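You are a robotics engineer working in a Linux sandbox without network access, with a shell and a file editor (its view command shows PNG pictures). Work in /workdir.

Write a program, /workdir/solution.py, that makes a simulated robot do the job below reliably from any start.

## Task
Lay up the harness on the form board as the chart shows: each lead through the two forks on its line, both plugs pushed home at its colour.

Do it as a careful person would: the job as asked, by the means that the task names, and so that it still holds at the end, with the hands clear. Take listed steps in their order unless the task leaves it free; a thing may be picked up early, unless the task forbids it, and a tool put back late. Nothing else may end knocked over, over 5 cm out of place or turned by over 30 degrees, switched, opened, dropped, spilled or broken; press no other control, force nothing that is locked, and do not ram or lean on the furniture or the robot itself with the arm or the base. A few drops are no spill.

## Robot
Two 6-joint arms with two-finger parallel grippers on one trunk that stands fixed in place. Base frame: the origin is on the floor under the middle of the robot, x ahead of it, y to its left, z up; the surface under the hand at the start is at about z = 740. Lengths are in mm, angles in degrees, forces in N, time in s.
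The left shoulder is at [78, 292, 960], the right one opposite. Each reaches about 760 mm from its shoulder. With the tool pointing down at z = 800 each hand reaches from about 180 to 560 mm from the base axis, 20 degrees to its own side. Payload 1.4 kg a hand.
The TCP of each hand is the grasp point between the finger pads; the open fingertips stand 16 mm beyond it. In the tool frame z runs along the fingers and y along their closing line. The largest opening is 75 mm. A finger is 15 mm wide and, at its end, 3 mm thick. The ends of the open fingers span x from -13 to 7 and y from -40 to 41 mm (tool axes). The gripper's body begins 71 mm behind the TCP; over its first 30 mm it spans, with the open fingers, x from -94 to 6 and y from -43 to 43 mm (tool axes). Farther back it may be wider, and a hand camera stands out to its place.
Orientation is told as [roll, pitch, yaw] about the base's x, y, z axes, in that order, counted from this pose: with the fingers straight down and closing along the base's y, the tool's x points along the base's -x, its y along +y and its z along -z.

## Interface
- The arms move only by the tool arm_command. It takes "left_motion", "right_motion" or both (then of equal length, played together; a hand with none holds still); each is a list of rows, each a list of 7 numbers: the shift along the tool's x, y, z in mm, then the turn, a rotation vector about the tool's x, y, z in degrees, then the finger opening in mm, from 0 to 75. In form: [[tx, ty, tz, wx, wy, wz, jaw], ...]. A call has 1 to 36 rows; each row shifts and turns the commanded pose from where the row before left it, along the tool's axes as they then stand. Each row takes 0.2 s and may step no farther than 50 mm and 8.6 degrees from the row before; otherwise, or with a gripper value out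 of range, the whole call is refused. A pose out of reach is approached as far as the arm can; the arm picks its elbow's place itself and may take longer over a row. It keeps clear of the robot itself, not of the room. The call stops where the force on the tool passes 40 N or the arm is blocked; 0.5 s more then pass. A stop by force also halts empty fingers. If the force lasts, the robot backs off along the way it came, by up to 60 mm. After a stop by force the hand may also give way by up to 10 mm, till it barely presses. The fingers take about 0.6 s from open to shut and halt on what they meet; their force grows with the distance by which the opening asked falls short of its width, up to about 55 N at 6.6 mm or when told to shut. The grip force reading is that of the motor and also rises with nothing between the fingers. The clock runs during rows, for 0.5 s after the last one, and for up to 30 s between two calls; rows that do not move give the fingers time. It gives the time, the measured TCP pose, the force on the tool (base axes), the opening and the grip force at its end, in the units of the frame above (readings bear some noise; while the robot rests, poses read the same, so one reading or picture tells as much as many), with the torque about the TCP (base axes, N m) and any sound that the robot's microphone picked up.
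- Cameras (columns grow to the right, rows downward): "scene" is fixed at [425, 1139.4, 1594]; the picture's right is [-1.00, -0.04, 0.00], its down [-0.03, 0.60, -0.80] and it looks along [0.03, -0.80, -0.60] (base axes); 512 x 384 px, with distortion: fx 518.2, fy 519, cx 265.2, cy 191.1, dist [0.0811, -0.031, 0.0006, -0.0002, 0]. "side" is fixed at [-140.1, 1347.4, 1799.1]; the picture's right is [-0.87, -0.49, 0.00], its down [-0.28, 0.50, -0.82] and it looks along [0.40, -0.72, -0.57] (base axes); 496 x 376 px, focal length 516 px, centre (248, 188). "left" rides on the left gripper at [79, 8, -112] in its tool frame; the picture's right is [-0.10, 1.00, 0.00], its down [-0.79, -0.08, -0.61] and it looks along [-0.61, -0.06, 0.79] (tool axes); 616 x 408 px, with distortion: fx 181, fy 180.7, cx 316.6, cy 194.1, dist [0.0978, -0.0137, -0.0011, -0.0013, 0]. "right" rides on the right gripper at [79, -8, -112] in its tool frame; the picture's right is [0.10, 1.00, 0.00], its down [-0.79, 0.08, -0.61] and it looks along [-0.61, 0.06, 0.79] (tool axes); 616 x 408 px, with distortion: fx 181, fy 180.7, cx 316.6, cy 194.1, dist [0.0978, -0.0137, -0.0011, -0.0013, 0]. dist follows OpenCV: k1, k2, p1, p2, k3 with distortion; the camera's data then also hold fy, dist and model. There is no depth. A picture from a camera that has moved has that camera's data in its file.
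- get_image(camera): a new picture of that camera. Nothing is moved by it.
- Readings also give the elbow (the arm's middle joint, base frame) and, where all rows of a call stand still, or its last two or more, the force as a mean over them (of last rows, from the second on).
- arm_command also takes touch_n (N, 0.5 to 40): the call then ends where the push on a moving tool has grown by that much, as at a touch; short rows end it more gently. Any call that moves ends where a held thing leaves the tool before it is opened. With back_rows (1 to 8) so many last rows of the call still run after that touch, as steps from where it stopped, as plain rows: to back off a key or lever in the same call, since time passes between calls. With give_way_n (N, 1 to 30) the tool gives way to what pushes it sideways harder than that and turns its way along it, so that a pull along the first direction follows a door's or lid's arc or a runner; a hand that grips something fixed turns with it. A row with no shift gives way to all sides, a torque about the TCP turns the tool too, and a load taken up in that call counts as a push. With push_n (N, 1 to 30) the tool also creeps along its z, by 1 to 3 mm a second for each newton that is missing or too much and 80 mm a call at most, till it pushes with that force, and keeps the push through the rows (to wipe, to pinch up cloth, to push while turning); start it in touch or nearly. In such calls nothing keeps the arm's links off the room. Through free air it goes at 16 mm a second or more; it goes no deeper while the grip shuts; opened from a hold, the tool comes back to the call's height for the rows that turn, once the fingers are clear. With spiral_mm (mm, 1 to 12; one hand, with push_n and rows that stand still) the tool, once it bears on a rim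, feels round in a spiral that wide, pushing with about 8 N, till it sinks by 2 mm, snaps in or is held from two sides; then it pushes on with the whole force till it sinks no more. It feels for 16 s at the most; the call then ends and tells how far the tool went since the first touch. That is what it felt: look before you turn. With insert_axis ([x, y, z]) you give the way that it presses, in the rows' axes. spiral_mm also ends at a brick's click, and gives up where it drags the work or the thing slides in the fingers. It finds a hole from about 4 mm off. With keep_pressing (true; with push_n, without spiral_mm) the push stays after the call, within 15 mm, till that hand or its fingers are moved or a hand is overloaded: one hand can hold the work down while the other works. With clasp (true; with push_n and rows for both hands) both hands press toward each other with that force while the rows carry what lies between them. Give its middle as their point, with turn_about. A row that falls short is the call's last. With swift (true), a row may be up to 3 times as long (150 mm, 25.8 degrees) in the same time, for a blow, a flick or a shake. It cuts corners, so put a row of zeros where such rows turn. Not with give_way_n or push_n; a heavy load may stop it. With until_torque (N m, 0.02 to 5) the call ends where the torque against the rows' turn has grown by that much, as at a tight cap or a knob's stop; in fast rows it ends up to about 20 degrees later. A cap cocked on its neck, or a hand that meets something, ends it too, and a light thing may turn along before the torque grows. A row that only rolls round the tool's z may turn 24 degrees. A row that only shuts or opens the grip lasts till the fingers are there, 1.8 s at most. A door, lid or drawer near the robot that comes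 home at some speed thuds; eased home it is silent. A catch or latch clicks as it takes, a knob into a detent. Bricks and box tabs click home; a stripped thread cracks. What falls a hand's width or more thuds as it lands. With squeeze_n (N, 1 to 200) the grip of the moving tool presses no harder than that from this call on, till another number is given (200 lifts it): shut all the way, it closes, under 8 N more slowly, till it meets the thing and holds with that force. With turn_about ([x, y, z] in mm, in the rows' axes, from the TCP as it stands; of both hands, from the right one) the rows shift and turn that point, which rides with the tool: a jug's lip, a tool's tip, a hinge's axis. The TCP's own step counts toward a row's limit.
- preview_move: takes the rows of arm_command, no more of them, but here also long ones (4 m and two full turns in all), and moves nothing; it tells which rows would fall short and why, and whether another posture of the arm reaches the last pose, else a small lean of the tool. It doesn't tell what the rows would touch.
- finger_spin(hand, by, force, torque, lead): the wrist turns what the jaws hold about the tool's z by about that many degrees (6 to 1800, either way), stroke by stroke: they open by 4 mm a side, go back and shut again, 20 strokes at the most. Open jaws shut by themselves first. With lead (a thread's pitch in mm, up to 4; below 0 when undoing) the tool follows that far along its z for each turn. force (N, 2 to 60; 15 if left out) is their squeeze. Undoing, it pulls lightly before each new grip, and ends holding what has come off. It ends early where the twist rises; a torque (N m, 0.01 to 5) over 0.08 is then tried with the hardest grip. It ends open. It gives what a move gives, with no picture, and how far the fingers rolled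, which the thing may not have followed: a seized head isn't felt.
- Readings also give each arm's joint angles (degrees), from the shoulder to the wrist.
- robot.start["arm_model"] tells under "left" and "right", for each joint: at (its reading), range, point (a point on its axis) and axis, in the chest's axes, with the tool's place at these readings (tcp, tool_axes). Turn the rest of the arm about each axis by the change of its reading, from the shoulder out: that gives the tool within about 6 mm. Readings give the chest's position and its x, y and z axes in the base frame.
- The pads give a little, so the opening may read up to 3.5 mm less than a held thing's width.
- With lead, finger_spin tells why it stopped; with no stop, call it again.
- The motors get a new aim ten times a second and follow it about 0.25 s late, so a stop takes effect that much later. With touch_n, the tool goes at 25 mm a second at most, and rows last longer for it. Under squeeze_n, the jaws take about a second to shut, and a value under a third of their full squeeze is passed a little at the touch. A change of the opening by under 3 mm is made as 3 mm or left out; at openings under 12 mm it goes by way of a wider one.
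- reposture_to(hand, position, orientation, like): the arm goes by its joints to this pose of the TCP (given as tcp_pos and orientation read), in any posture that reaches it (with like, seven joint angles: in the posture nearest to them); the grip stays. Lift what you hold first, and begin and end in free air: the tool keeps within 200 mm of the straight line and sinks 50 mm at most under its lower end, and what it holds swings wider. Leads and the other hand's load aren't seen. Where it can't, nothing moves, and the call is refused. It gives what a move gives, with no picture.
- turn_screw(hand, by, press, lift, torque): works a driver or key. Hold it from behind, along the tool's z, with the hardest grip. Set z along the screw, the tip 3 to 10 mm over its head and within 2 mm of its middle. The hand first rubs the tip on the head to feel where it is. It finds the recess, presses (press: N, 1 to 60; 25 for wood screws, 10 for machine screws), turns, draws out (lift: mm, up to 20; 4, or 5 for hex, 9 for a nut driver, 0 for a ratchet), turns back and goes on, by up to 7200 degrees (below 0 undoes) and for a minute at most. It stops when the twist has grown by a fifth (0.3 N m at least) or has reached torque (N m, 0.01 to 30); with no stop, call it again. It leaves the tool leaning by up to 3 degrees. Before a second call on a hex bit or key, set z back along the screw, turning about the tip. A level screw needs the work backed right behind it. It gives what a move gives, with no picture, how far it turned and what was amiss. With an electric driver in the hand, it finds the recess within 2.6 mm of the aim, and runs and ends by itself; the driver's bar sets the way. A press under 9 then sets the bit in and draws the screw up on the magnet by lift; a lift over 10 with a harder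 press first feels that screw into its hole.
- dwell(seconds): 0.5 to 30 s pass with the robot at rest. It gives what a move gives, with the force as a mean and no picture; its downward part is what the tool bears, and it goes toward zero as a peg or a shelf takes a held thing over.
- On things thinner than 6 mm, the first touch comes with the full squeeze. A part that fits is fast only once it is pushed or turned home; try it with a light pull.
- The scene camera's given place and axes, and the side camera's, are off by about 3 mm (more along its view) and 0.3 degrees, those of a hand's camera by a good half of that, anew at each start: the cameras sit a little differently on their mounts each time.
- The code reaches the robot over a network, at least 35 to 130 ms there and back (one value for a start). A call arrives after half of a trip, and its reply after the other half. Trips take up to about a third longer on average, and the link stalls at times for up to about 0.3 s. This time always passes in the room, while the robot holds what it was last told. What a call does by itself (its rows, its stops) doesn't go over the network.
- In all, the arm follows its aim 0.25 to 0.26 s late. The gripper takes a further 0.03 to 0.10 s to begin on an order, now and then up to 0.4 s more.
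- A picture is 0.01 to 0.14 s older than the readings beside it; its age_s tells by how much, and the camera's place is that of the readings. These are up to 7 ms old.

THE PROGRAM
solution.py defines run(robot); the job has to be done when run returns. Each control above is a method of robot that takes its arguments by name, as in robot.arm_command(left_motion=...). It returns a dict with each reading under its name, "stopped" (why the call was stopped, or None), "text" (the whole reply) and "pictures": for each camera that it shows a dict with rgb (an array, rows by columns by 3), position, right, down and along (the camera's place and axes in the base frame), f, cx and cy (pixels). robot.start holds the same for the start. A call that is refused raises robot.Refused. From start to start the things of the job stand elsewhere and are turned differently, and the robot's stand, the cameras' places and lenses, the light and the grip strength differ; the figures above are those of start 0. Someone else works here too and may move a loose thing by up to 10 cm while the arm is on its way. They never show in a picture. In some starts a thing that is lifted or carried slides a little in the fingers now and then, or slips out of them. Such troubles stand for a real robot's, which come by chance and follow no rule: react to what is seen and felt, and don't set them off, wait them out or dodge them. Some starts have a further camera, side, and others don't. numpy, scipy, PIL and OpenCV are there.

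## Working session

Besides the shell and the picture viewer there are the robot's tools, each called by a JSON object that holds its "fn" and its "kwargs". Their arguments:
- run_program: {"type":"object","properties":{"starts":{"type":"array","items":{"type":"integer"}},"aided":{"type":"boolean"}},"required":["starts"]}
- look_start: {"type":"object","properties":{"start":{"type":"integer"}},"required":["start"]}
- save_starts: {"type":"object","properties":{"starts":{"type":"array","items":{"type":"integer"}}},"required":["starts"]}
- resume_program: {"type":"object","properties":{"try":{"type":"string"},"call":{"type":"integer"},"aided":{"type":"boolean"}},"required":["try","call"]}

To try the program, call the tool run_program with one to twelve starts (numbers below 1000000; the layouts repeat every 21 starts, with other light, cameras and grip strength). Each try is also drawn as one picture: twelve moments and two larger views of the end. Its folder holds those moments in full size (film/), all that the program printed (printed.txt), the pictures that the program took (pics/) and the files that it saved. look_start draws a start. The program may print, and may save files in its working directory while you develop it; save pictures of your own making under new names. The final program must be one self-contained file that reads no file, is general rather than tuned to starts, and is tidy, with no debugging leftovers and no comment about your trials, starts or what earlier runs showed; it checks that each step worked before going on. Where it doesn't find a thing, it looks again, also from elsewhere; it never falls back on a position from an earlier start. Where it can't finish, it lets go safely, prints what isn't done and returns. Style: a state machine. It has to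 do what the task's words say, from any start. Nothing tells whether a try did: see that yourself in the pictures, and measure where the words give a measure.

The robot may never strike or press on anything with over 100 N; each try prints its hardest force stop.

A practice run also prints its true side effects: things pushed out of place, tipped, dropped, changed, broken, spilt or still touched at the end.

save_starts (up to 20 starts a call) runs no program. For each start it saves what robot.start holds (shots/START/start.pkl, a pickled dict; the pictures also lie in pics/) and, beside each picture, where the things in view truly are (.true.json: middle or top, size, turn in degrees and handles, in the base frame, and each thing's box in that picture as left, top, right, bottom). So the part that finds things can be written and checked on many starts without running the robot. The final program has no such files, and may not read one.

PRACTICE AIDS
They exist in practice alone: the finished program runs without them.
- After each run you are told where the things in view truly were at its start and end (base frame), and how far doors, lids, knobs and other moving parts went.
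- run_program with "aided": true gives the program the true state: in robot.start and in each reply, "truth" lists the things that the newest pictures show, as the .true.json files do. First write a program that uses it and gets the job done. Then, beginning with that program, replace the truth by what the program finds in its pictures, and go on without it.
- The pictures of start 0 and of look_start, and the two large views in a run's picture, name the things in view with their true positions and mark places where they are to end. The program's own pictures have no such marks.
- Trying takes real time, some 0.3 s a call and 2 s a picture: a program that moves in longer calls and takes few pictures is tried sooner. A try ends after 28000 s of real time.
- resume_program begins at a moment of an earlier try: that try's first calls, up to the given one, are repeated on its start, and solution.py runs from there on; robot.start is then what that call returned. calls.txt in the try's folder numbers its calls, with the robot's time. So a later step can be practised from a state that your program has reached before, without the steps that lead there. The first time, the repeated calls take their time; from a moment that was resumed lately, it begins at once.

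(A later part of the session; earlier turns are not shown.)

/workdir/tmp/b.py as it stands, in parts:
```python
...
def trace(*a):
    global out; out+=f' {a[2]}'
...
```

{"fn": "run_program", "kwargs": {"starts": [0,1,3,6,10,13], "aided": true}}

```text
start 0: the program ran to its end; ended at 800 s after 435 calls; force stops 0; side effects: none; picture: runs/020_start0/film.png
truly, at the start (base frame, mm): red lead middle [383.0, 181.0, 743.0]; red plug middle [416.0, 424.0, 747.0], turned -8.0 degrees; red plug middle [350.0, -61.0, 747.0], turned 172.0 degrees; blue lead middle [689.0, -54.0, 743.0]; blue plug middle [744.0, 248.0, 747.0], turned -9.0 degrees; blue plug middle [648.0, -358.0, 747.0], turned 170.0 degrees; yellow lead middle [694.0, 65.0, 743.0]; yellow plug middle [698.0, 355.0, 747.0], turned -10.0 degrees; yellow plug middle [715.0, -224.0, 747.0], turned 167.0 degrees; green lead middle [379.0, -75.0, 743.0]; green plug middle [396.0, 160.0, 747.0], turned -4.0 degrees; green plug middle [361.0, -309.0, 747.0], turned 176.0 degrees
truly, at the end (base frame, mm): red lead middle [543.0, 99.0, 758.0]; red plug middle [552.0, 308.0, 772.0], turned 0.0 degrees; red plug middle [624.0, -96.0, 759.0], turned -175.0 degrees; blue lead middle [530.0, 81.0, 761.0]; blue plug middle [405.0, 348.0, 750.0], turned 40.0 degrees; blue plug middle [558.0, -218.0, 772.0], turned 179.0 degrees; yellow lead middle [512.0, 70.0, 764.0]; yellow plug middle [596.0, 307.0, 773.0], turned 0.0 degrees; yellow plug middle [504.0, -198.0, 773.0], turned 180.0 degrees; green lead middle [503.0, 89.0, 762.0]; green plug middle [509.0, 307.0, 772.0], turned 2.0 degrees; green plug middle [452.0, -88.0, 773.0], turned -179.0 degrees
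Not done: the red lead.
 rA 0 rB -12 gA -1 gB -0 bA 40 bB -0 yA -1 yB -0
calls 435 time 800 states 41
real 1885

start 1: the program ran to its end; ended at 730 s after 463 calls; force stops 2, the hardest at 40 N; side effects: none; picture: runs/020_start1/film.png
truly, at the start (base frame, mm): red lead middle [360.0, 209.0, 743.0]; red plug middle [366.0, 454.0, 747.0], turned -1.0 degrees; red plug middle [354.0, -36.0, 747.0], turned 179.0 degrees; blue lead middle [660.0, -74.0, 743.0]; blue plug middle [661.0, 233.0, 747.0], turned 0.0 degrees; blue plug middle [658.0, -381.0, 747.0], turned 180.0 degrees; yellow lead middle [749.0, 187.0, 743.0]; yellow plug middle [784.0, 482.0, 747.0], turned -7.0 degrees; yellow plug middle [713.0, -108.0, 747.0], turned 173.0 degrees; green lead middle [393.0, -187.0, 743.0]; green plug middle [384.0, 48.0, 747.0], turned 2.0 degrees; green plug middle [402.0, -422.0, 747.0], turned -178.0 degrees
truly, at the end (base frame, mm): red lead middle [562.0, 62.0, 767.0]; red plug middle [551.0, 301.0, 773.0], turned -2.0 degrees; red plug middle [625.0, -169.0, 797.0], turned -157.0 degrees; blue lead middle [533.0, 55.0, 760.0]; blue plug middle [464.0, 308.0, 772.0], turned -1.0 degrees; blue plug middle [560.0, -206.0, 759.0], turned -150.0 degrees; yellow lead middle [764.0, 186.0, 743.0]; yellow plug middle [796.0, 481.0, 747.0], turned -3.0 degrees; yellow plug middle [761.0, -109.0, 747.0], turned -174.0 degrees; green lead middle [497.0, 70.0, 765.0]; green plug middle [503.0, 295.0, 759.0], turned 17.0 degrees; green plug middle [427.0, -147.0, 798.0], turned 163.0 degrees
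Not done: the red lead.
Not done: the green lead.
Not done: the blue lead.
Not done: the yellow lead.
 rA -7 rB 61 gA -13 gB 59 bA 0 bB -12 yA 173 yB -89
calls 463 time 730 states 39
real 1331

start 3: the program ran to its end; ended at 596 s after 360 calls; force stops 1, the hardest at 40 N; side effects: none; picture: runs/020_start3/film.png
truly, at the start (base frame, mm): red lead middle [370.0, 97.0, 743.0]; red plug middle [380.0, 342.0, 747.0], turned -2.0 degrees; red plug middle [360.0, -148.0, 747.0], turned 178.0 degrees; blue lead middle [733.0, -159.0, 743.0]; blue plug middle [768.0, 145.0, 747.0], turned -6.0 degrees; blue plug middle [688.0, -460.0, 747.0], turned 177.0 degrees; yellow lead middle [690.0, 5.0, 743.0]; yellow plug middle [666.0, 299.0, 747.0], turned 7.0 degrees; yellow plug middle [765.0, -273.0, 748.0], turned -146.0 degrees; green lead middle [389.0, -286.0, 743.0]; green plug middle [385.0, -50.0, 747.0], turned 1.0 degrees; green plug middle [392.0, -521.0, 747.0], turned -179.0 degrees
truly, at the end (base frame, mm): red lead middle [568.0, -93.0, 766.0]; red plug middle [547.0, 145.0, 759.0], turned -11.0 degrees; red plug middle [621.0, -328.0, 787.0], turned -168.0 degrees; blue lead middle [523.0, -105.0, 762.0]; blue plug middle [464.0, 157.0, 773.0], turned -1.0 degrees; blue plug middle [557.0, -363.0, 772.0], turned -176.0 degrees; yellow lead middle [562.0, 26.0, 759.0]; yellow plug middle [698.0, 233.0, 749.0], turned -51.0 degrees; yellow plug middle [682.0, -130.0, 749.0], turned -97.0 degrees; green lead middle [503.0, -72.0, 757.0]; green plug middle [508.0, 157.0, 772.0], turned 1.0 degrees; green plug middle [509.0, -292.0, 759.0], turned -160.0 degrees
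Not done: the red lead.
Not done: the blue lead.
Not done: the yellow lead.
 rA -13 rB 70 gA -1 gB 54 bA -1 bB -5 yA 75 yB -218
calls 360 time 596 states 37
real 1427

start 6: the program ran to its end; ended at 841 s after 490 calls; force stops 1, the hardest at 40 N; side effects: none; picture: runs/020_start6/film.png
truly, at the start (base frame, mm): red lead middle [355.0, 114.0, 743.0]; red plug middle [351.0, 359.0, 747.0], turned 1.0 degrees; red plug middle [359.0, -131.0, 747.0], turned -179.0 degrees; blue lead middle [703.0, -48.0, 743.0]; blue plug middle [729.0, 258.0, 747.0], turned -5.0 degrees; blue plug middle [678.0, -354.0, 747.0], turned 175.0 degrees; yellow lead middle [745.0, 137.0, 743.0]; yellow plug middle [740.0, 434.0, 747.0], turned 1.0 degrees; yellow plug middle [749.0, -160.0, 747.0], turned -179.0 degrees; green lead middle [387.0, -196.0, 743.0]; green plug middle [395.0, 39.0, 747.0], turned -2.0 degrees; green plug middle [380.0, -431.0, 747.0], turned 178.0 degrees
truly, at the end (base frame, mm): red lead middle [569.0, 24.0, 758.0]; red plug middle [552.0, 258.0, 772.0], turned 0.0 degrees; red plug middle [664.0, -194.0, 749.0], turned -152.0 degrees; blue lead middle [491.0, 7.0, 757.0]; blue plug middle [479.0, 251.0, 760.0], turned -54.0 degrees; blue plug middle [558.0, -268.0, 773.0], turned 180.0 degrees; yellow lead middle [371.0, -17.0, 743.0]; yellow plug middle [372.0, 280.0, 747.0], turned -1.0 degrees; yellow plug middle [375.0, -315.0, 747.0], turned -179.0 degrees; green lead middle [504.0, 39.0, 760.0]; green plug middle [509.0, 257.0, 772.0], turned 2.0 degrees; green plug middle [452.0, -138.0, 772.0], turned -180.0 degrees
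Not done: the yellow lead.
 rA 0 rB 36 gA -1 gB -0 bA -7 bB -0 yA 22 yB 67
calls 490 time 841 states 44
real 1969

start 10: the program ran to its end; ended at 897 s after 480 calls; force stops 0; side effects: none; picture: runs/020_start10/film.png
truly, at the start (base frame, mm): red lead middle [363.0, 188.0, 743.0]; red plug middle [352.0, 432.0, 747.0], turned 2.0 degrees; red plug middle [373.0, -57.0, 747.0], turned -178.0 degrees; blue lead middle [725.0, -45.0, 743.0]; blue plug middle [721.0, 263.0, 747.0], turned 1.0 degrees; blue plug middle [729.0, -352.0, 747.0], turned -179.0 degrees; yellow lead middle [698.0, 155.0, 743.0]; yellow plug middle [708.0, 452.0, 747.0], turned -2.0 degrees; yellow plug middle [689.0, -142.0, 747.0], turned 178.0 degrees; green lead middle [404.0, -172.0, 743.0]; green plug middle [386.0, 62.0, 747.0], turned 4.0 degrees; green plug middle [422.0, -407.0, 747.0], turned -176.0 degrees
truly, at the end (base frame, mm): red lead middle [545.0, 49.0, 757.0]; red plug middle [552.0, 257.0, 772.0], turned -1.0 degrees; red plug middle [657.0, -130.0, 750.0], turned -149.0 degrees; blue lead middle [566.0, -153.0, 758.0]; blue plug middle [512.0, 146.0, 763.0], turned 102.0 degrees; blue plug middle [557.0, -458.0, 750.0], turned -135.0 degrees; yellow lead middle [490.0, -34.0, 767.0]; yellow plug middle [596.0, 234.0, 760.0], turned -15.0 degrees; yellow plug middle [506.0, -294.0, 799.0], turned -149.0 degrees; green lead middle [504.0, 39.0, 761.0]; green plug middle [508.0, 258.0, 772.0], turned 2.0 degrees; green plug middle [452.0, -138.0, 772.0], turned -180.0 degrees
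Not done: the red lead.
Not done: the yellow lead.
 rA -1 rB -28 gA 0 gB -0 bA -112 bB 190 yA -24 yB 46
calls 480 time 897 states 40
real 2187

start 13: the program ran to its end; ended at 932 s after 630 calls; force stops 0; side effects: none; picture: runs/020_start13/film.png
truly, at the start (base frame, mm): red lead middle [384.0, 209.0, 743.0]; red plug middle [402.0, 454.0, 747.0], turned -4.0 degrees; red plug middle [365.0, -35.0, 747.0], turned 176.0 degrees; blue lead middle [745.0, -48.0, 743.0]; blue plug middle [758.0, 259.0, 747.0], turned -2.0 degrees; blue plug middle [732.0, -355.0, 747.0], turned 178.0 degrees; yellow lead middle [671.0, 187.0, 743.0]; yellow plug middle [618.0, 479.0, 747.0], turned 10.0 degrees; yellow plug middle [724.0, -106.0, 747.0], turned -170.0 degrees; green lead middle [404.0, -180.0, 743.0]; green plug middle [398.0, 55.0, 747.0], turned 2.0 degrees; green plug middle [411.0, -415.0, 747.0], turned -178.0 degrees
truly, at the end (base frame, mm): red lead middle [559.0, 14.0, 765.0]; red plug middle [546.0, 247.0, 766.0], turned -16.0 degrees; red plug middle [626.0, -216.0, 798.0], turned -166.0 degrees; blue lead middle [767.0, -63.0, 743.0]; blue plug middle [803.0, 240.0, 747.0], turned -15.0 degrees; blue plug middle [785.0, -367.0, 748.0], turned -163.0 degrees; yellow lead middle [511.0, 20.0, 762.0]; yellow plug middle [595.0, 257.0, 772.0], turned -2.0 degrees; yellow plug middle [504.0, -248.0, 771.0], turned -179.0 degrees; green lead middle [495.0, 36.0, 759.0]; green plug middle [508.0, 258.0, 772.0], turned 0.0 degrees; green plug middle [399.0, -138.0, 751.0], turned 155.0 degrees
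Not done: the red lead.
Not done: the green lead.
Not done: the blue lead.
 rA -11 rB 58 gA 0 gB -0 bA -18 bB 99 yA -1 yB -0
calls 630 time 932 states 45
real 1655
```

```bash
cd /workdir; grep -h tips runs/020_*/trace.txt | cut -c1-80; grep -v '~' runs/020_start1/trace.txt | sed -n 1,75p | sed 's/  */ /g; s/\[None\]//; s/\[ /[/g' | cut -c1-175
```

```text
6 tips  [ 6.2  2.1 10.7] [(341, 387), (357, 399)]
6 tips  [ 5.6 -0.5 11.3] [(379, 418), (373, 403)]
6 tips  [ 4.1 -1.5 10.5] [(279, 398), (307, 401)]
6 tips  [9.2 0.2 9.5] [(374, 394), (371, 395)]
6 tips  [ 9.  -0.2  8.6] [(313, 366), (350, 393)]
6 tips  [ 6.1 -1.4  9.4] [(326, 365), (323, 355)]
6 tips  [7.1 1.8 9.1] [(376, 399), (395, 423)]
6 tips  [ 5.3 -2.   8.2] [(367, 427), (368, 406)]
12 tips  [ 6.3 -1.3 13.7] [(361, 384), (29, 371), (47, 383), (112, 299)]
12 tips  [ 7.1 -0.2 10.9] [(338, 377), (373, 397), (313, 351), (370, 399)]
6 tips  [ 8.5 -0.2  6.8] [(234, 356), (274, 371)]
6 tips  [ 5.1 -1.1 10.6] [(221, 352), (259, 356)]
0 STATE find_the_board None
0 board 0.69
0 board 0.56
0 STATE calibrate None
6 tips [4.1 -1.5 10.5] [(279, 398), (307, 401)]
6 tips [9.2 0.2 9.5] [(374, 394), (371, 395)]
7 STATE next_lead None
7 STATE locate red
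11 found rA [365.9 450.5 747.5] -10.0
11 found rB [351.1 -31.5 747.5] -180.0
11 STATE pick red
11 plan rB True (48, '-35/0')
13 sight rB (158, 209) 0.80 err [-0.2 0.5 0.5] y-1 p1
15 sight rB (122, 191) 0.74 err [-0.1 0.7 0.4] y-2 p2
21 shut rB (126, 203) 0.79 boot [2. 0.6 14.1] [-34.7 0.8 -1.2] w 6.8 err [-0.5 -0.1 -0.5] y-2 p2 [-1.2 0.1 0.3]
21 plan rA True (32, '5/10')
23 sight rA (332, 436) 1.00 err [0.1 -0.5 0.5] y-0 p0
25 sight rA (211, 280) 0.94 err [-0. -0.7 0.6] y-0 p0
31 shut rA (200, 268) 0.88 boot [2.4 0.4 9.8] [6.9 -9.5 4.5] w 6.8 err [0.9 -2.4 -1.4] y-0 p-1 [0.5 -1.3 3.9]
31 STATE lift red
33 hold rA (287, 352) 0.84 boot [2.2 0.1 9.8] [7.1 -9.7 4.6] w 6.8 err [1.3 -1.9 -2.1] y-1 p-1 True
34 hold rB (160, 191) 0.75 boot [2.4 0.9 14. ] [-33.9 1.9 -1.6] w 6.8 err [0. 0.4 -0.5] y-1 p4 True
34 STATE lay red
36 hold rA (206, 233) 0.85 boot [3. 0.1 10.3] [7.3 -10.8 4.3] w 6.8 err [1.8 -0.4 -3. ] y0 p-3 False
37 hold rB (202, 203) 0.90 boot [2.2 0.4 14.4] [-34.6 1.8 -0.8] w 6.8 err [0.6 0.8 -0.8] y-2 p4 False
39 STATE plug_in red
41 hold rA (185, 195) 0.80 boot [2.3 -0.2 9.9] [7.4 -10. 4.2] w 6.8 err [1.1 -0.8 -1.6] y-0 p-1 False
43 nose rA (183, 189) 0.00 err [1.4 -1.5 -1.8] y-1 p-1 TRUE [-4.4 -2.8 0.4] p1 [-2.6 -4.3 -1.8] [0.2 0.3 0.1] 
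45 nose rA (183, 188) 0.00 err [1.5 -1.3 -3.2] y-2 p-5 TRUE [-0.8 1.1 0.1] p5 [1.7 -0.1 -5.2] [-0.1 0.1 -0.4] 
47 nose rA (182, 187) 0.00 err [1.2 -3. -1.9] y-1 p-2 TRUE [-0.4 2.2 -0.2] p2 [1.2 -0.8 -2.9] [0.1 0.2 -0.1] 
49 nose rA (182, 187) 0.00 err [1.2 -3.3 -1.7] y-1 p-1 TRUE [-0.4 2.2 0.4] p1 [1.3 -1.1 -1.6] [0.1 0.4 -0.2] 
51 nose rA (182, 187) 0.00 err [0.5 -3.8 -1.6] y-0 p0 TRUE [0. 2.2 0. ] p0 [0.6 -1.6 -1.5] [0.2 0.4 -0.2] 
53 nose rA (181, 187) 0.00 err [0.7 -4.5 -1.7] y-0 p0 TRUE [0. 2.2 0. ] p0 [0.8 -2.3 -1.6] [0.2 0.4 -0.1] 
55 nose rA (181, 189) 0.00 err [1.4 -4.7 -1.5] y-0 p-0 TRUE [1. 1.2 1. ] p0 [2.5 -3.5 -0.5] [-0.1 0.2 -0.1] 
57 hold rA (181, 190) 0.85 boot [6. -0.3 12.2] [9.3 -7.4 5. ] w 5.4 err [1. -0.7 -2.4] y-0 p2 True
60 nose rA (184, 190) 0.00 err [0.2 0. -2.2] y-0 p2 TRUE [-1. -2.8 -0.8] p-2 [-0.8 -2.8 -2. ] [0.3 0.6 -0. ] 
62 nose rA (180, 187) 0.00 err [1.1 -0.7 -1.7] y-3 p4 TRUE [-0.3 2.1 -0.3] p-3 [1.9 1.5 -0.4] [0.9 -0.1 0.4] 
64 nose rA (194, 200) 0.00 err [1.9 -1.4 -1.4] y-4 p4 TRUE [-0.1 6.1 -0.3] p-3 [3.6 4.8 0.1] [1.2 -0.7 0.9] 
66 nose rA (193, 200) 0.00 err [2.3 -1.5 -2. ] y-5 p4 TRUE [-0.5 7. -0.3] p-3 [4.1 5.7 -0.4] [1.4 -0.5 0.5] 
67 push rA 23  [-0.7 -23. -0.6]
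 # 68 stopped in row 6 (left hand): the arm was blocked; the commanded pose is now the measured one [] None
68 push rA 27  [0.6 -2. -1.5]
70 nose rA (187, 193) 0.00 err [2.2 -1. -3.5] y-5 p1 TRUE [-0.5 7.1 0.2] p-2 [3.9 6.2 -2.7] [-0.5 -0.5 0.8] 
72 hold rA (186, 192) 0.65 boot [6.3 -0.4 12.4] [9.7 -7.6 1.3] w 5.0 err [0.7 -0.8 -3.6] y-1 p1 False
75 nose rA (194, 202) 0.00 err [1.6 -1.2 -1.9] y-4 p5 TRUE [-0.1 7.1 0.3] p-4 [3. 6. 0.7] [1.4 -0.6 1.3] 
77 nose rA (195, 202) 0.00 err [0.4 -2.6 0.8] y2 p11 TRUE [-0.6 5.1 -0.5] p-6 [-0.9 2.6 4.8] [4.8 -0.1 0.7] 
79 nose rA (194, 201) 0.00 err [0.1 -2.5 0.2] y3 p12 TRUE [-0.2 5. 0.1] p-7 [-1.2 2.6 5.2] [4.8 -0.3 0.7] 
81 nose rA (197, 202) 0.00 err [0.2 -2.5 0.6] y2 p13 TRUE [-0.6 5. -0.3] p-8 [-1.2 2.6 5.7] [4.9 -0.7 1. ] 
83 nose rA (198, 203) 0.00 err [-2.3 -3.4 0.2] y7 p13 TRUE [0.5 5.8 -0.3] p-8 [-4.8 2.7 5.1] [4.5 0.3 1.1] 
85 nose rA (194, 201) 0.00 err [-0.5 -3.8 -0.1] y3 p11 TRUE [-0.2 5. 0.1] p-7 [-2. 1.4 4.7] [4.2 -0.4 1.1] 
86 STATE give_up_lead red
92 STATE next_lead red
92 STATE locate green
96 found gA [381. 45.5 747.5] 0.0
96 found gB [399.2 -418.9 747.5] -180.0
96 STATE pick green
96 plan gB True (10, '-10/0')
98 sight gB (85, 94) 0.80 err [1. 0.8 0.5] y0 p-0
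100 sight gB (101, 128) 0.94 err [1.6 0.8 0.3] y1 p-0
107 shut gB (106, 137) 0.79 boot [1.6 -0.1 12.4] [-12.7 -1.1 1.1] w 7.2 err [2. 1.6 -0.9] y0 p-0 [-1. 0.2 1.1]
107 plan gA True (0, '0/0')
109 sight gA (178, 206) 0.97 err [-0.5 -0.9 0.4] y1 p-0
111 sight gA (158, 194) 0.94 err [-0.7 -1.1 0.3] y0 p-0
118 shut gA (178, 209) 0.79 boot [2.9 -0.3 7.5] [-0.2 -2. -1.9] w 6.8 err [-0.3 -1. -0.8] y0 p-2 [0.8 -1.1 3. ]
118 STATE lift green
120 hold gA (221, 270) 0.85 boot [2.6 -0. 7.4] [-0.1 -3.9 -2.8] w 6.8 err [0.9 -0.8 -1.7] y1 p-4 True
121 hold gB (107, 131) 0.85 boot [2.5 0.5 12.5] [-12.5 -1.8 0.6] w 7.2 err [-0.1 1.1 -0.8] y0 p-2 True
121 STATE lay green
123 hold gA (217, 289) 0.91 boot [2.7 0. 7.5] [-0.1 -3.6 -2.7] w 6.8 err [-0.2 -1.7 -2.9] y-0 p-4 False
124 hold gB (186, 201) 0.88 boot [2.6 0.5 12.6] [-13.1 -1.7 0.4] w 7.2 err [-0.2 0. 0. ] y1 p-2 False
126 STATE plug_in green
128 hold gA (187, 203) 0.88 boot [2.9 0. 7.4] [-0.3 -3.4 -2.3] w 6.5 err [-0.4 -1. -2.4] y-0 p-4 False
130 nose gA (186, 207) 0.00 err [-0.1 -1.1 -2.5] y0 p-4 TRUE [-0. -2.9 3.7] p4 [-0.2 -3.9 -0.5] [-0.1 -0.2 0.1] 
133 nose gA (195, 217) 0.00 err [-0.4 -0.9 -3.8] y1 p-8 TRUE [-0.6 2. 0.3] p8 [-1.3 1.3 -6.7] [0.2 0.2 -0.2] [None, None]
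136 nose gA (197, 216) 0.00 err [-0.7 -1.3 -2.1] y2 p-3 TRUE [-0.2 2.2 0.3] p3 [-1.7 0.9 -3.1] [0.1 0.8 -0.1] [None, None]
```

```bash
cd /workdir; cat > dev/ins.py <<'E'
import sys,re,glob
for f in sorted(glob.glob(f'/workdir/runs/{sys.argv[1]}_*/trace.txt'),key=lambda f:int(re.findall(r'start(\d+)',f)[0])):
    s=re.findall(r'start(\d+)',f)[0]
    if sys.argv[2:] and s not in sys.argv[2:]: continue
    line='';hold={};seen=set();on=False
    for l in open(f):
        w=l.split(); N=lambda t:[float(x) for x in re.findall(r'-?\d+\.?\d*',t)]
        if len(w)<3: continue
        if w[1]=='hold':
            b=N(l[l.index('boot'):]); 
            if on and line: line+=' |'; print(line); line=''
            on=False; hold[w[2]]=f"b{b[0]:.0f},{b[2]:.0f} w{b[6]}"; continue
        if w[1]=='nose' and 'TRUE' in l:
            t=N(l[l.index('TRUE'):])
            if not on:
                on=True; line=f"{s:>2} {w[0]:>3} {w[2]} {hold.get(w[2])} ({t[0]:.0f},{t[2]:.0f},p{t[3]:.0f})"; continue
            line+=f" {t[1]:.1f}/{t[5]:.1f}"+(f"({t[0]:.0f},{t[2]:.0f})" if t[1]<1.5 else '')+f"p{t[3]:.0f}"
        elif w[1]=='push': line+=f" P{w[3]}"+('SNAP' if 'snap' in l else '')
        elif w[0]=='#' and on: line+=' BLK' if 'blocked' in l else ' STOP'
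        elif w[1]=='STATE' and line: print(line); line='';on=False
E
python3 dev/ins.py 020 0 3 10
```

```text
 0  45 rA b2,6 w7.0 (0,1,p3) 2.1/1.2p6 1.1/-2.0(-1,0)p5 0.5/-3.1(-1,5)p14 3.2/-4.4p2 3.2/-4.3p1 3.2/-5.2p-1 |
 0  62 rA b9,11 w2.4 (2,7,p3) 2.2/1.8p1 7.2/6.1p2 P23SNAP 12.2/10.9p-2
 0  74 rB b3,15 w6.3 (3,-2,p0) STOP 1.3/-1.8(0,1)p11 1.3/-1.1(0,1)p11 |
 0 122 gA b2,7 w7.0 (-0,3,p3) 3.0/0.4p7 3.1/-1.7p4 4.0/-4.1p8 6.1/-2.1p4 6.2/-2.2p1 6.2/-2.2p1 |
 0 144 gA b11,9 w1.9 (0,0,p0) -0.9/-0.0(-4,7)p1 -0.9/-0.0(-4,5)p1 0.1/0.2(-2,3)p0 0.2/0.4(-2,-1)p0 -0.8/0.2(-1,2)p-1 -2.8/-2.1(-4,-2)p-2 |
 0 161 gA b11,9 w1.9 (-4,0,p-2) 2.0/2.9p-7 6.2/6.9p0 P23SNAP 12.2/12.6p0
 0 174 gB b3,10 w6.9 (1,2,p2) 0.7/-1.9(1,0)p6 1.8/-4.3p3 3.8/-3.9p2 2.8/-4.2p0 3.8/-4.0p3 1.8/-5.6p-1 |
 0 191 gB b12,14 w2.4 (-3,-7,p-18) 2.6/2.7p-7 5.7/6.4p-5 BLK P23SNAP 11.8/11.5p-3
 0 245 bA b3,14 w6.6 (-2,-2,p0) -1.5/-1.1(-10,8)p11 -2.2/-1.1(-12,11)p16 -2.4/-0.1(-7,19)p24 5.5/12.2p36 P23 P27 P31 P34 34.0/39.8p30
 0 267 bB b2,13 w6.8 (1,-1,p-1) 1.7/-1.4p4 1.8/-3.0p2 1.8/-4.6p2 -0.3/-7.7(6,-3)p-2 -0.3/-7.8(5,-2)p-1 -2.2/-9.4(-2,-0)p-3 |
 0 288 bB b10,14 w2.2 (0,-1,p-4) 2.8/2.9p-2 6.8/6.9p0 BLK P23SNAP 11.8/11.8p0
 0 368 yA b3,12 w6.8 (-4,-1,p2) 1.2/-0.9(1,-0)p-1 1.2/-2.8(0,0)p1 1.2/-4.6(-1,0)p1 3.2/-3.8p-1 4.2/-3.6p0 3.2/-4.1p-1 |
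 0 389 yA b10,14 w2.5 (-2,-1,p-2) 2.2/2.7p-1 7.2/7.3p0 BLK P23SNAP 11.1/11.5p-5
 0 401 yB b3,7 w6.9 (2,2,p2) 0.7/-1.5(0,-0)p4 0.7/-3.8(1,-0)p4 1.8/-5.9p-1 3.8/-3.9p0 3.8/-4.1p2 2.8/-4.7p-2 |
 0 418 yB b12,10 w1.9 (-1,-6,p-12) 1.8/2.8p-3 6.8/7.6p-1 P23SNAP 11.8/12.5p-3
 3  50 rA b3,14 w6.5 (-1,1,p3) STOP 3.1/2.7p0 1.2/1.8(0,1)p11 |
 3  99 gA b2,9 w7.3 (-2,2,p4) 3.1/0.5p3 3.1/-1.5p4 3.1/-3.4p5 6.2/-2.1p0 6.2/-2.7p1 5.2/-2.9p-1 |
 3 117 gA b9,11 w2.2 (-0,-0,p-3) 5.2/3.6p2 6.0/4.2p6 7.2/5.5p3 P23 BLK P27SNAP 11.2/9.8p0
 3 132 gB b3,7 w6.8 (-0,-0,p2) 1.6/-1.1p7 1.7/-3.5p6 3.7/-3.4p5 3.8/-3.4p3 3.8/-3.4p2 0.8/-6.2(-1,0)p-2 |
 3 154 gB b12,12 w2.2 (-4,-9,p-17) -1.3/3.6(-7,-15)p-24 -1.5/4.0(-7,-16)p-25 -1.2/5.2(-8,-17)p-29 P23 STOP P27 72.5/81.4p12
 3 244 bA b3,6 w7.0 (-1,2,p2) 3.1/0.9p4 3.2/-0.9p3 3.2/-2.2p3 3.2/-3.7p2 4.2/-3.6p1 2.1/-5.2p-4 |
 3 261 bA b10,9 w2.4 (2,2,p-2) 2.2/2.5p-1 7.2/7.0p1 P23SNAP 12.2/11.9p0
 3 274 bB b3,14 w6.8 (-0,1,p-1) 0.4/-1.7(-1,-1)p-9 1.6/-3.5p-8 3.7/-4.1p-6 3.7/-3.8p-6 3.7/-3.9p-5 3.7/-4.1p-5 |
 3 296 bB b9,16 w3.0 (2,-0,p-3) 2.7/1.4p-3 2.7/1.6p-1 6.7/5.8p0 BLK P23 4.8/4.0p1 |
 3 312 bB b9,16 w3.0 (0,0,p1) 5.8/4.6p-2 6.7/5.6p1 P23 BLK P27 7.8/6.4p0
10  44 rA b2,7 w7.0 (-1,-1,p3) 2.2/-1.5p2 1.2/-4.2(-0,0)p3 3.2/-4.3p3 3.2/-4.3p3 3.2/-4.3p2 2.2/-6.3p-3 |
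10  60 rA b12,8 w2.0 (3,5,p4) 2.2/3.5p2 6.1/7.4p5 P23SNAP 11.2/12.8p2
10  72 rB b2,14 w6.4 (2,2,p0) 2.8/0.2p1 1.8/-2.0p1 1.8/-4.0p2 2.7/-2.0p4 3.7/-2.0p4 1.7/-3.3p0 |
10 131 gA b2,8 w7.0 (1,-1,p2) 3.0/0.3p7 3.1/-1.6p4 6.2/-2.0p1 6.2/-2.0p1 6.2/-1.8p-1 6.2/-1.8p-1 |
10 148 gA b10,11 w2.0 (0,0,p-4) 0.1/-0.2(-4,7)p4 0.1/0.2(-3,3)p4 0.1/0.0(-0,3)p4 0.1/0.1(-1,5)p4 0.2/-0.1(-0,4)p3 0.2/0.1(1,5)p3 |
10 164 gA b10,10 w2.0 (-2,6,p2) 3.2/3.1p3 6.1/6.8p5 P23SNAP 12.2/12.0p0
10 176 gB b3,8 w6.4 (2,1,p2) 0.8/-2.0(0,0)p1 0.7/-4.6(1,1)p4 3.8/-3.6p3 3.7/-3.6p4 3.7/-3.6p4 1.8/-5.4p0 |
10 193 gB b11,10 w2.0 (-3,3,p0) 2.8/3.5p1 6.8/7.8p2 P23SNAP 11.8/12.5p0
10 258 bA b3,16 w6.4 (-2,4,p3) -0.6/-3.1(-9,6)p13 -1.0/-4.2(-11,8)p15 -2.2/-5.9(-12,8)p14 STOP -3.7/13.5(-18,-14)p-6 -3.7/12.6(-18,-14)p-6
10 277 bB b3,14 w6.7 (-2,-1,p-2) 2.8/0.4p0 2.8/-0.9p0 2.8/-2.2p0 3.8/-3.6p0 3.8/-3.8p1 1.8/-5.1p-2 |
10 299 bB b15,15 w2.3 (-14,-15,p-33) -2.1/5.6(-5,-17)p-28 P23 P27 P31 P34 200.3/200.0p-5
10 411 yA b3,13 w6.7 (-4,-3,p3) -0.1/-0.7(-4,3)p7 1.1/-0.9(-1,1)p4 1.2/-1.8(-1,0)p1 1.2/-2.8(-0,-0)p-1 1.2/-3.6(-1,0)p0 0.2/-4.9(1,1)p0 |
10 433 yA b7,14 w5.2 (0,3,p0) 2.2/0.8p-1 2.2/-0.4p-1 2.2/-0.2p-1 2.2/-0.3p0 2.2/-0.5p-1 0.1/-2.4(2,-1)p-4 |
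10 455 yA b10,16 w2.0 (2,-1,p-4) 2.2/-0.2p-1 2.2/-0.6p0 2.2/-0.4p-1 2.2/-0.3p0 2.2/-0.6p-1 1.1/-1.5(1,0)p-4
```

```bash
cd /workdir; for d in runs/020_*; do grep -H '#' $d/trace.txt | grep -v 'arm was blocked' | sed 's/runs.020_//; s/.trace.txt//; s/  */ /g' | cut -c1-170; done; for s in 1 13 6; do echo == $s; grep -E 'STATE (locate|give|hoist|set_d|take)|plan|shut' runs/020_start$s/trace.txt | sed 's/  */ /g; s/\[ /[/g; s/err.*//' | sed -n '/locate blue/,$p' | cut -c1-90; done
```

```text
start0: # 75 stopped in row 19 (right hand): the held thing left the tool; the commanded pose is now the measured one [] None
start1: # 260 stopped in row 26 (right hand): the held thing left the tool; the commanded pose is now the measured one [] None
start1: # 315 stopped in row 2 (right hand): the force on the tool passed its limit at 40 N (the readings are from after the stop); the commanded pose is now the measured
start1: # 326 stopped in row 4 (right hand): the force on the tool passed its limit at 40 N (the readings are from after the stop); the commanded pose is now the measured
start10: # 269 stopped in row 6 (left hand): the held thing left the tool; the commanded pose is now the measured one [] None
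start3: # 51 stopped in row 13 (left hand): the held thing left the tool; the commanded pose is now the measured one [] None
start3: # 163 stopped in row 4 (right hand): the force on the tool passed its limit at 40 N (the readings are from after the stop); the commanded pose is now the measured
start6: # 109 stopped in row 9 (right hand): the force on the tool passed its limit at 40 N (the readings are from after the stop); the commanded pose is now the measured
== 1
== 13
== 6
```

```bash
cd /workdir; cat > dev/pk.py <<'E'
import sys,re,glob
for f in sorted(glob.glob(f'/workdir/runs/{sys.argv[1]}_*/trace.txt'),key=lambda f:int(re.findall(r'start(\d+)',f)[0])):
    s=re.findall(r'start(\d+)',f)[0]
    if sys.argv[2:] and s not in sys.argv[2:]: continue
    line=''
    for l in open(f):
        w=l.split(); N=lambda t:[float(x) for x in re.findall(r'-?\d+\.?\d*',t)]
        if len(w)<3: continue
        if w[1]=='plan': line+=f"\n{s:>2} {w[0]:>3} {w[2]} {w[3][0]} {''.join(w[4:])}".replace("'",'')
        elif w[1]=='sight': line+=' s'+re.findall(r'\) (\d\.\d\d)',l)[0][:3]
        elif w[1]=='shut': b=N(l[l.index('boot'):]); line+=f" [{b[0]:.0f},{b[1]:.0f},{b[2]:.0f} w{b[6]} {re.findall(r'\) (\d\.\d\d)',l)[0][:3]}]"
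        elif w[0]=='#' and 'blocked' not in l: line+=' #'+w[1]+('F' if 'force' in l else 'L' if 'left the' in l else 'R' if 'reach' in l else '?')
        elif w[1]=='STATE' and w[2] not in('pick','next_lead','lift','lay','plug_in','calibrate','find_the_board'): line+=' '+w[2].upper()[:4]
    print(line[6:] if line.startswith(' LOCA') else line)
E
python3 dev/pk.py 020 1 13 6 3
```

```text
 1  11 rB T (48,-35/0) s0.8 s0.7 [2,1,14 w6.8 0.7]
 1  21 rA T (32,5/10) s1.0 s0.9 [2,0,10 w6.8 0.8] GIVE LOCA
 1  96 gB T (10,-10/0) s0.8 s0.9 [2,-0,12 w7.2 0.7]
 1 107 gA T (0,0/0) s0.9 s0.9 [3,-0,8 w6.8 0.7] GIVE LOCA
 1 201 bB T (27,-25/0) s0.8 s0.7 [2,0,13 w6.8 0.8]
 1 210 bA T (54,-20/-10) s0.7
 1 213 bA T (26,25/0) s0.9 s0.8 [6,-1,11 w5.8 0.8] [2,-0,12 w6.8 0.8] #260L TAKE GIVE LOCA
 1 275 yB F (104,-45/-20) s0.8 s0.8 [10,-0,17 w0.0 0.7] [10,4,16 w0.0 0.8] [5,-5,20 w0.0 0.7]
 1 300 yB F (105,-45/-20) s0.7 s0.7 [6,-10,17 w0.0 0.7] #315F [10,-1,13 w0.0 0.7] [10,4,16 w0.0 0.8] #326F
 1 326 yB F (109,-55/-10) s0.8 s0.8 [6,-5,18 w0.0 0.8] [10,-0,14 w0.0 0.7] [6,-3,17 w0.0 0.7]
 1 352 yB F None
 1 352 yA F (93,55/0) s0.8 s0.8 [4,-1,18 w5.8 0.7] [3,-1,18 w5.8 0.7] [4,-1,17 w5.8 0.7]
 1 378 yB F None
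 1 378 yA F (102,60/0) s0.7 s0.8 [6,-1,19 w4.3 0.7] [6,-1,18 w5.0 0.7] [5,-1,18 w5.0 0.7]
 1 404 yB F None
 1 404 yA F (102,60/0) s0.8 s0.7 [8,-1,18 w4.0 0.7] [6,-1,19 w4.7 0.7] [5,-1,19 w4.7 0.7]
 1 430 yB F None
 1 430 yA F (102,60/0) s0.8 s0.8 [6,-1,18 w4.7 0.7] [4,-1,18 w5.0 0.7] [4,-1,18 w5.8 0.7]
 1 456 yB F None
 1 456 yA F (103,60/0) GIVE FINI
 3  17 rB T (20,-20/0) s0.9 s0.8 [2,0,13 w6.8 0.8]
 3  27 rA T (20,20/0) s1.0 s0.8 [3,-1,14 w6.5 0.8] #51L TAKE GIVE LOCA
 3  66 gB T (13,0/0) s0.7 s0.8 [3,0,7 w7.0 0.6]
 3  76 gA T (15,15/0) s0.9 s0.9 [2,-0,9 w7.3 0.8] #163F RELE LOCA
 3 177 bB T (32,-30/0) s0.8 s0.8 [2,0,13 w7.0 0.8]
 3 188 bA F (125,55/-20) s0.8 s0.7 [12,3,18 w0.0 0.7] [6,-1,16 w4.1 0.7] [6,-1,16 w4.6 0.8] SET_
 3 221 bA T (0,0/0) s0.9 s0.7 [3,-1,6 w7.0 0.7] GIVE LOCA
 3 332 yB F None
 3 332 yA F (67,30/-20) s0.9 s0.8 [8,17,14 w0.0 0.8] [8,13,12 w0.0 0.0]
 3 351 yB F None
 3 351 yA T (60,30/-10) s0.9
 3 353 yB F None
 3 353 yA F None GIVE FINI
 6  11 rB T (30,-30/0) s0.9 s0.8 [5,0,16 w5.3 0.3]
 6  24 rB T (30,-30/0) s0.8 s0.7 [2,-0,13 w7.2 0.7]
 6  34 rA T (8,5/0) s0.7 s0.7 [3,-1,8 w6.8 0.6] #109F RELE LOCA
 6 123 gB T (0,0/0) s0.8 s0.7 [0,-7,21 w0.0 0.6] [-1,-6,20 w0.0 0.7] [-1,-7,20 w0.0 0.7]
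 6 149 gB T (3,0/0) s0.8 s0.7 [-5,-0,10 w0.0 0.0]
 6 162 gB T (4,0/0) s0.9 s0.7 [2,0,7 w6.8 0.7]
 6 173 gA T (0,0/0) s0.8
 6 175 gA T (0,0/0) s0.8 s0.7 [4,-0,7 w6.5 0.5] RELE LOCA
 6 264 bB T (30,-30/0) s0.8 s0.7 [2,0,14 w6.8 0.7]
 6 275 bA T (57,40/0) s0.9 s0.8 [2,-1,12 w7.2 0.7] RELE LOCA
 6 402 yB F (92,-55/0) s0.7 s0.7 [6,1,16 w5.3 0.8]
 6 413 yA T (74,40/0) s0.8 s0.7 [6,-0,11 w6.5 0.7] SET_
 6 434 yB T (0,0/0) s0.9 s0.5 [3,1,8 w6.8 0.4]
 6 446 yB T (0,0/0) s0.5 s0.5 [2,0,7 w7.2 0.4]
 6 458 yB T (0,0/0) s0.5 s0.6 [2,-0,8 w7.2 0.4]
 6 471 yB T (0,0/0) s0.5 s0.5 [2,0,8 w7.2 0.4]
 6 483 yB T (0,0/0) HOIS GIVE FINI
13  11 rB T (36,-30/0) s0.9 s0.7 [2,1,14 w6.4 0.8]
13  21 rA T (11,10/0) s0.9 s0.9 [3,-0,10 w7.2 0.7] GIVE LOCA
13 109 gB T (1,0/0) s0.8 s0.7 [2,-0,6 w6.8 0.7]
13 118 gA T (0,0/0) s0.7 s0.6 [3,-0,10 w6.8 0.6] GIVE LOCA
13 220 bB T (63,-40/0) s0.7 s0.7 [9,0,16 w2.4 0.7] [2,-3,21 w0.0 0.8] [2,2,19 w0.0 0.7]
13 246 bB F (72,-45/0) s0.8 s0.8 [2,1,19 w0.0 0.8] [2,1,19 w0.0 0.8] [5,2,18 w0.0 0.7]
13 272 bB F (78,-50/0) s0.8 s0.8 [-2,3,26 w0.0 0.9] [3,2,18 w0.0 0.7] [11,0,14 w0.0 0.8]
13 298 bB F (93,-55/0) s0.7 s0.7 [7,0,17 w0.0 0.7] [3,6,16 w0.0 0.7] [6,2,18 w0.0 0.8]
13 324 bB F (103,-60/0)
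13 324 bA F (79,50/0) s0.7 s0.7 [6,1,14 w0.0 0.7] [4,-2,15 w0.0 0.7] [4,2,14 w0.0 0.8]
13 350 bB F (103,-60/0)
13 350 bA F (69,45/0) s0.9 s0.8 [4,-2,15 w0.0 0.7] [4,2,16 w0.0 0.8] [6,1,16 w0.0 0.8]
13 375 bB F (103,-60/0)
13 375 bA F (80,50/0) s0.8 s0.8 [7,-6,15 w0.0 0.8] [4,-2,15 w0.0 0.8] [8,1,14 w0.0 0.7]
13 400 bB F (103,-60/0)
13 400 bA F (83,50/0) s0.8 s0.8 [6,-1,15 w0.0 0.8] [3,-0,16 w0.0 0.8] [4,-2,15 w0.0 0.8]
13 425 bB F (103,-60/0)
13 425 bA F (93,55/0) GIVE LOCA
13 435 yB F (94,-50/-10) s0.8 s0.7 [6,4,18 w0.0 0.7] [4,1,20 w0.0 0.8] [8,1,18 w0.0 0.8]
13 461 yB F (93,-50/-10) s0.8 s0.8 [8,2,18 w0.0 0.8] [8,-0,17 w0.0 0.7] [7,1,19 w0.0 0.6]
13 487 yB F (108,-55/-10) s0.8 s0.7 [7,8,18 w0.0 0.7] [9,-7,14 w0.0 0.8] [7,-9,16 w0.0 0.7]
13 513 yB F (118,-60/-10) s0.7 s0.7 [4,0,20 w4.4 0.7] [6,-1,16 w4.4 0.6] [6,-1,11 w4.4 0.6]
13 536 yA T (20,20/0) s1.0 s0.8 [3,-0,11 w6.8 0.9] SET_
13 557 yB T (2,0/0) s0.9 s0.6 [2,0,6 w7.2 0.7] RELE FINI
```

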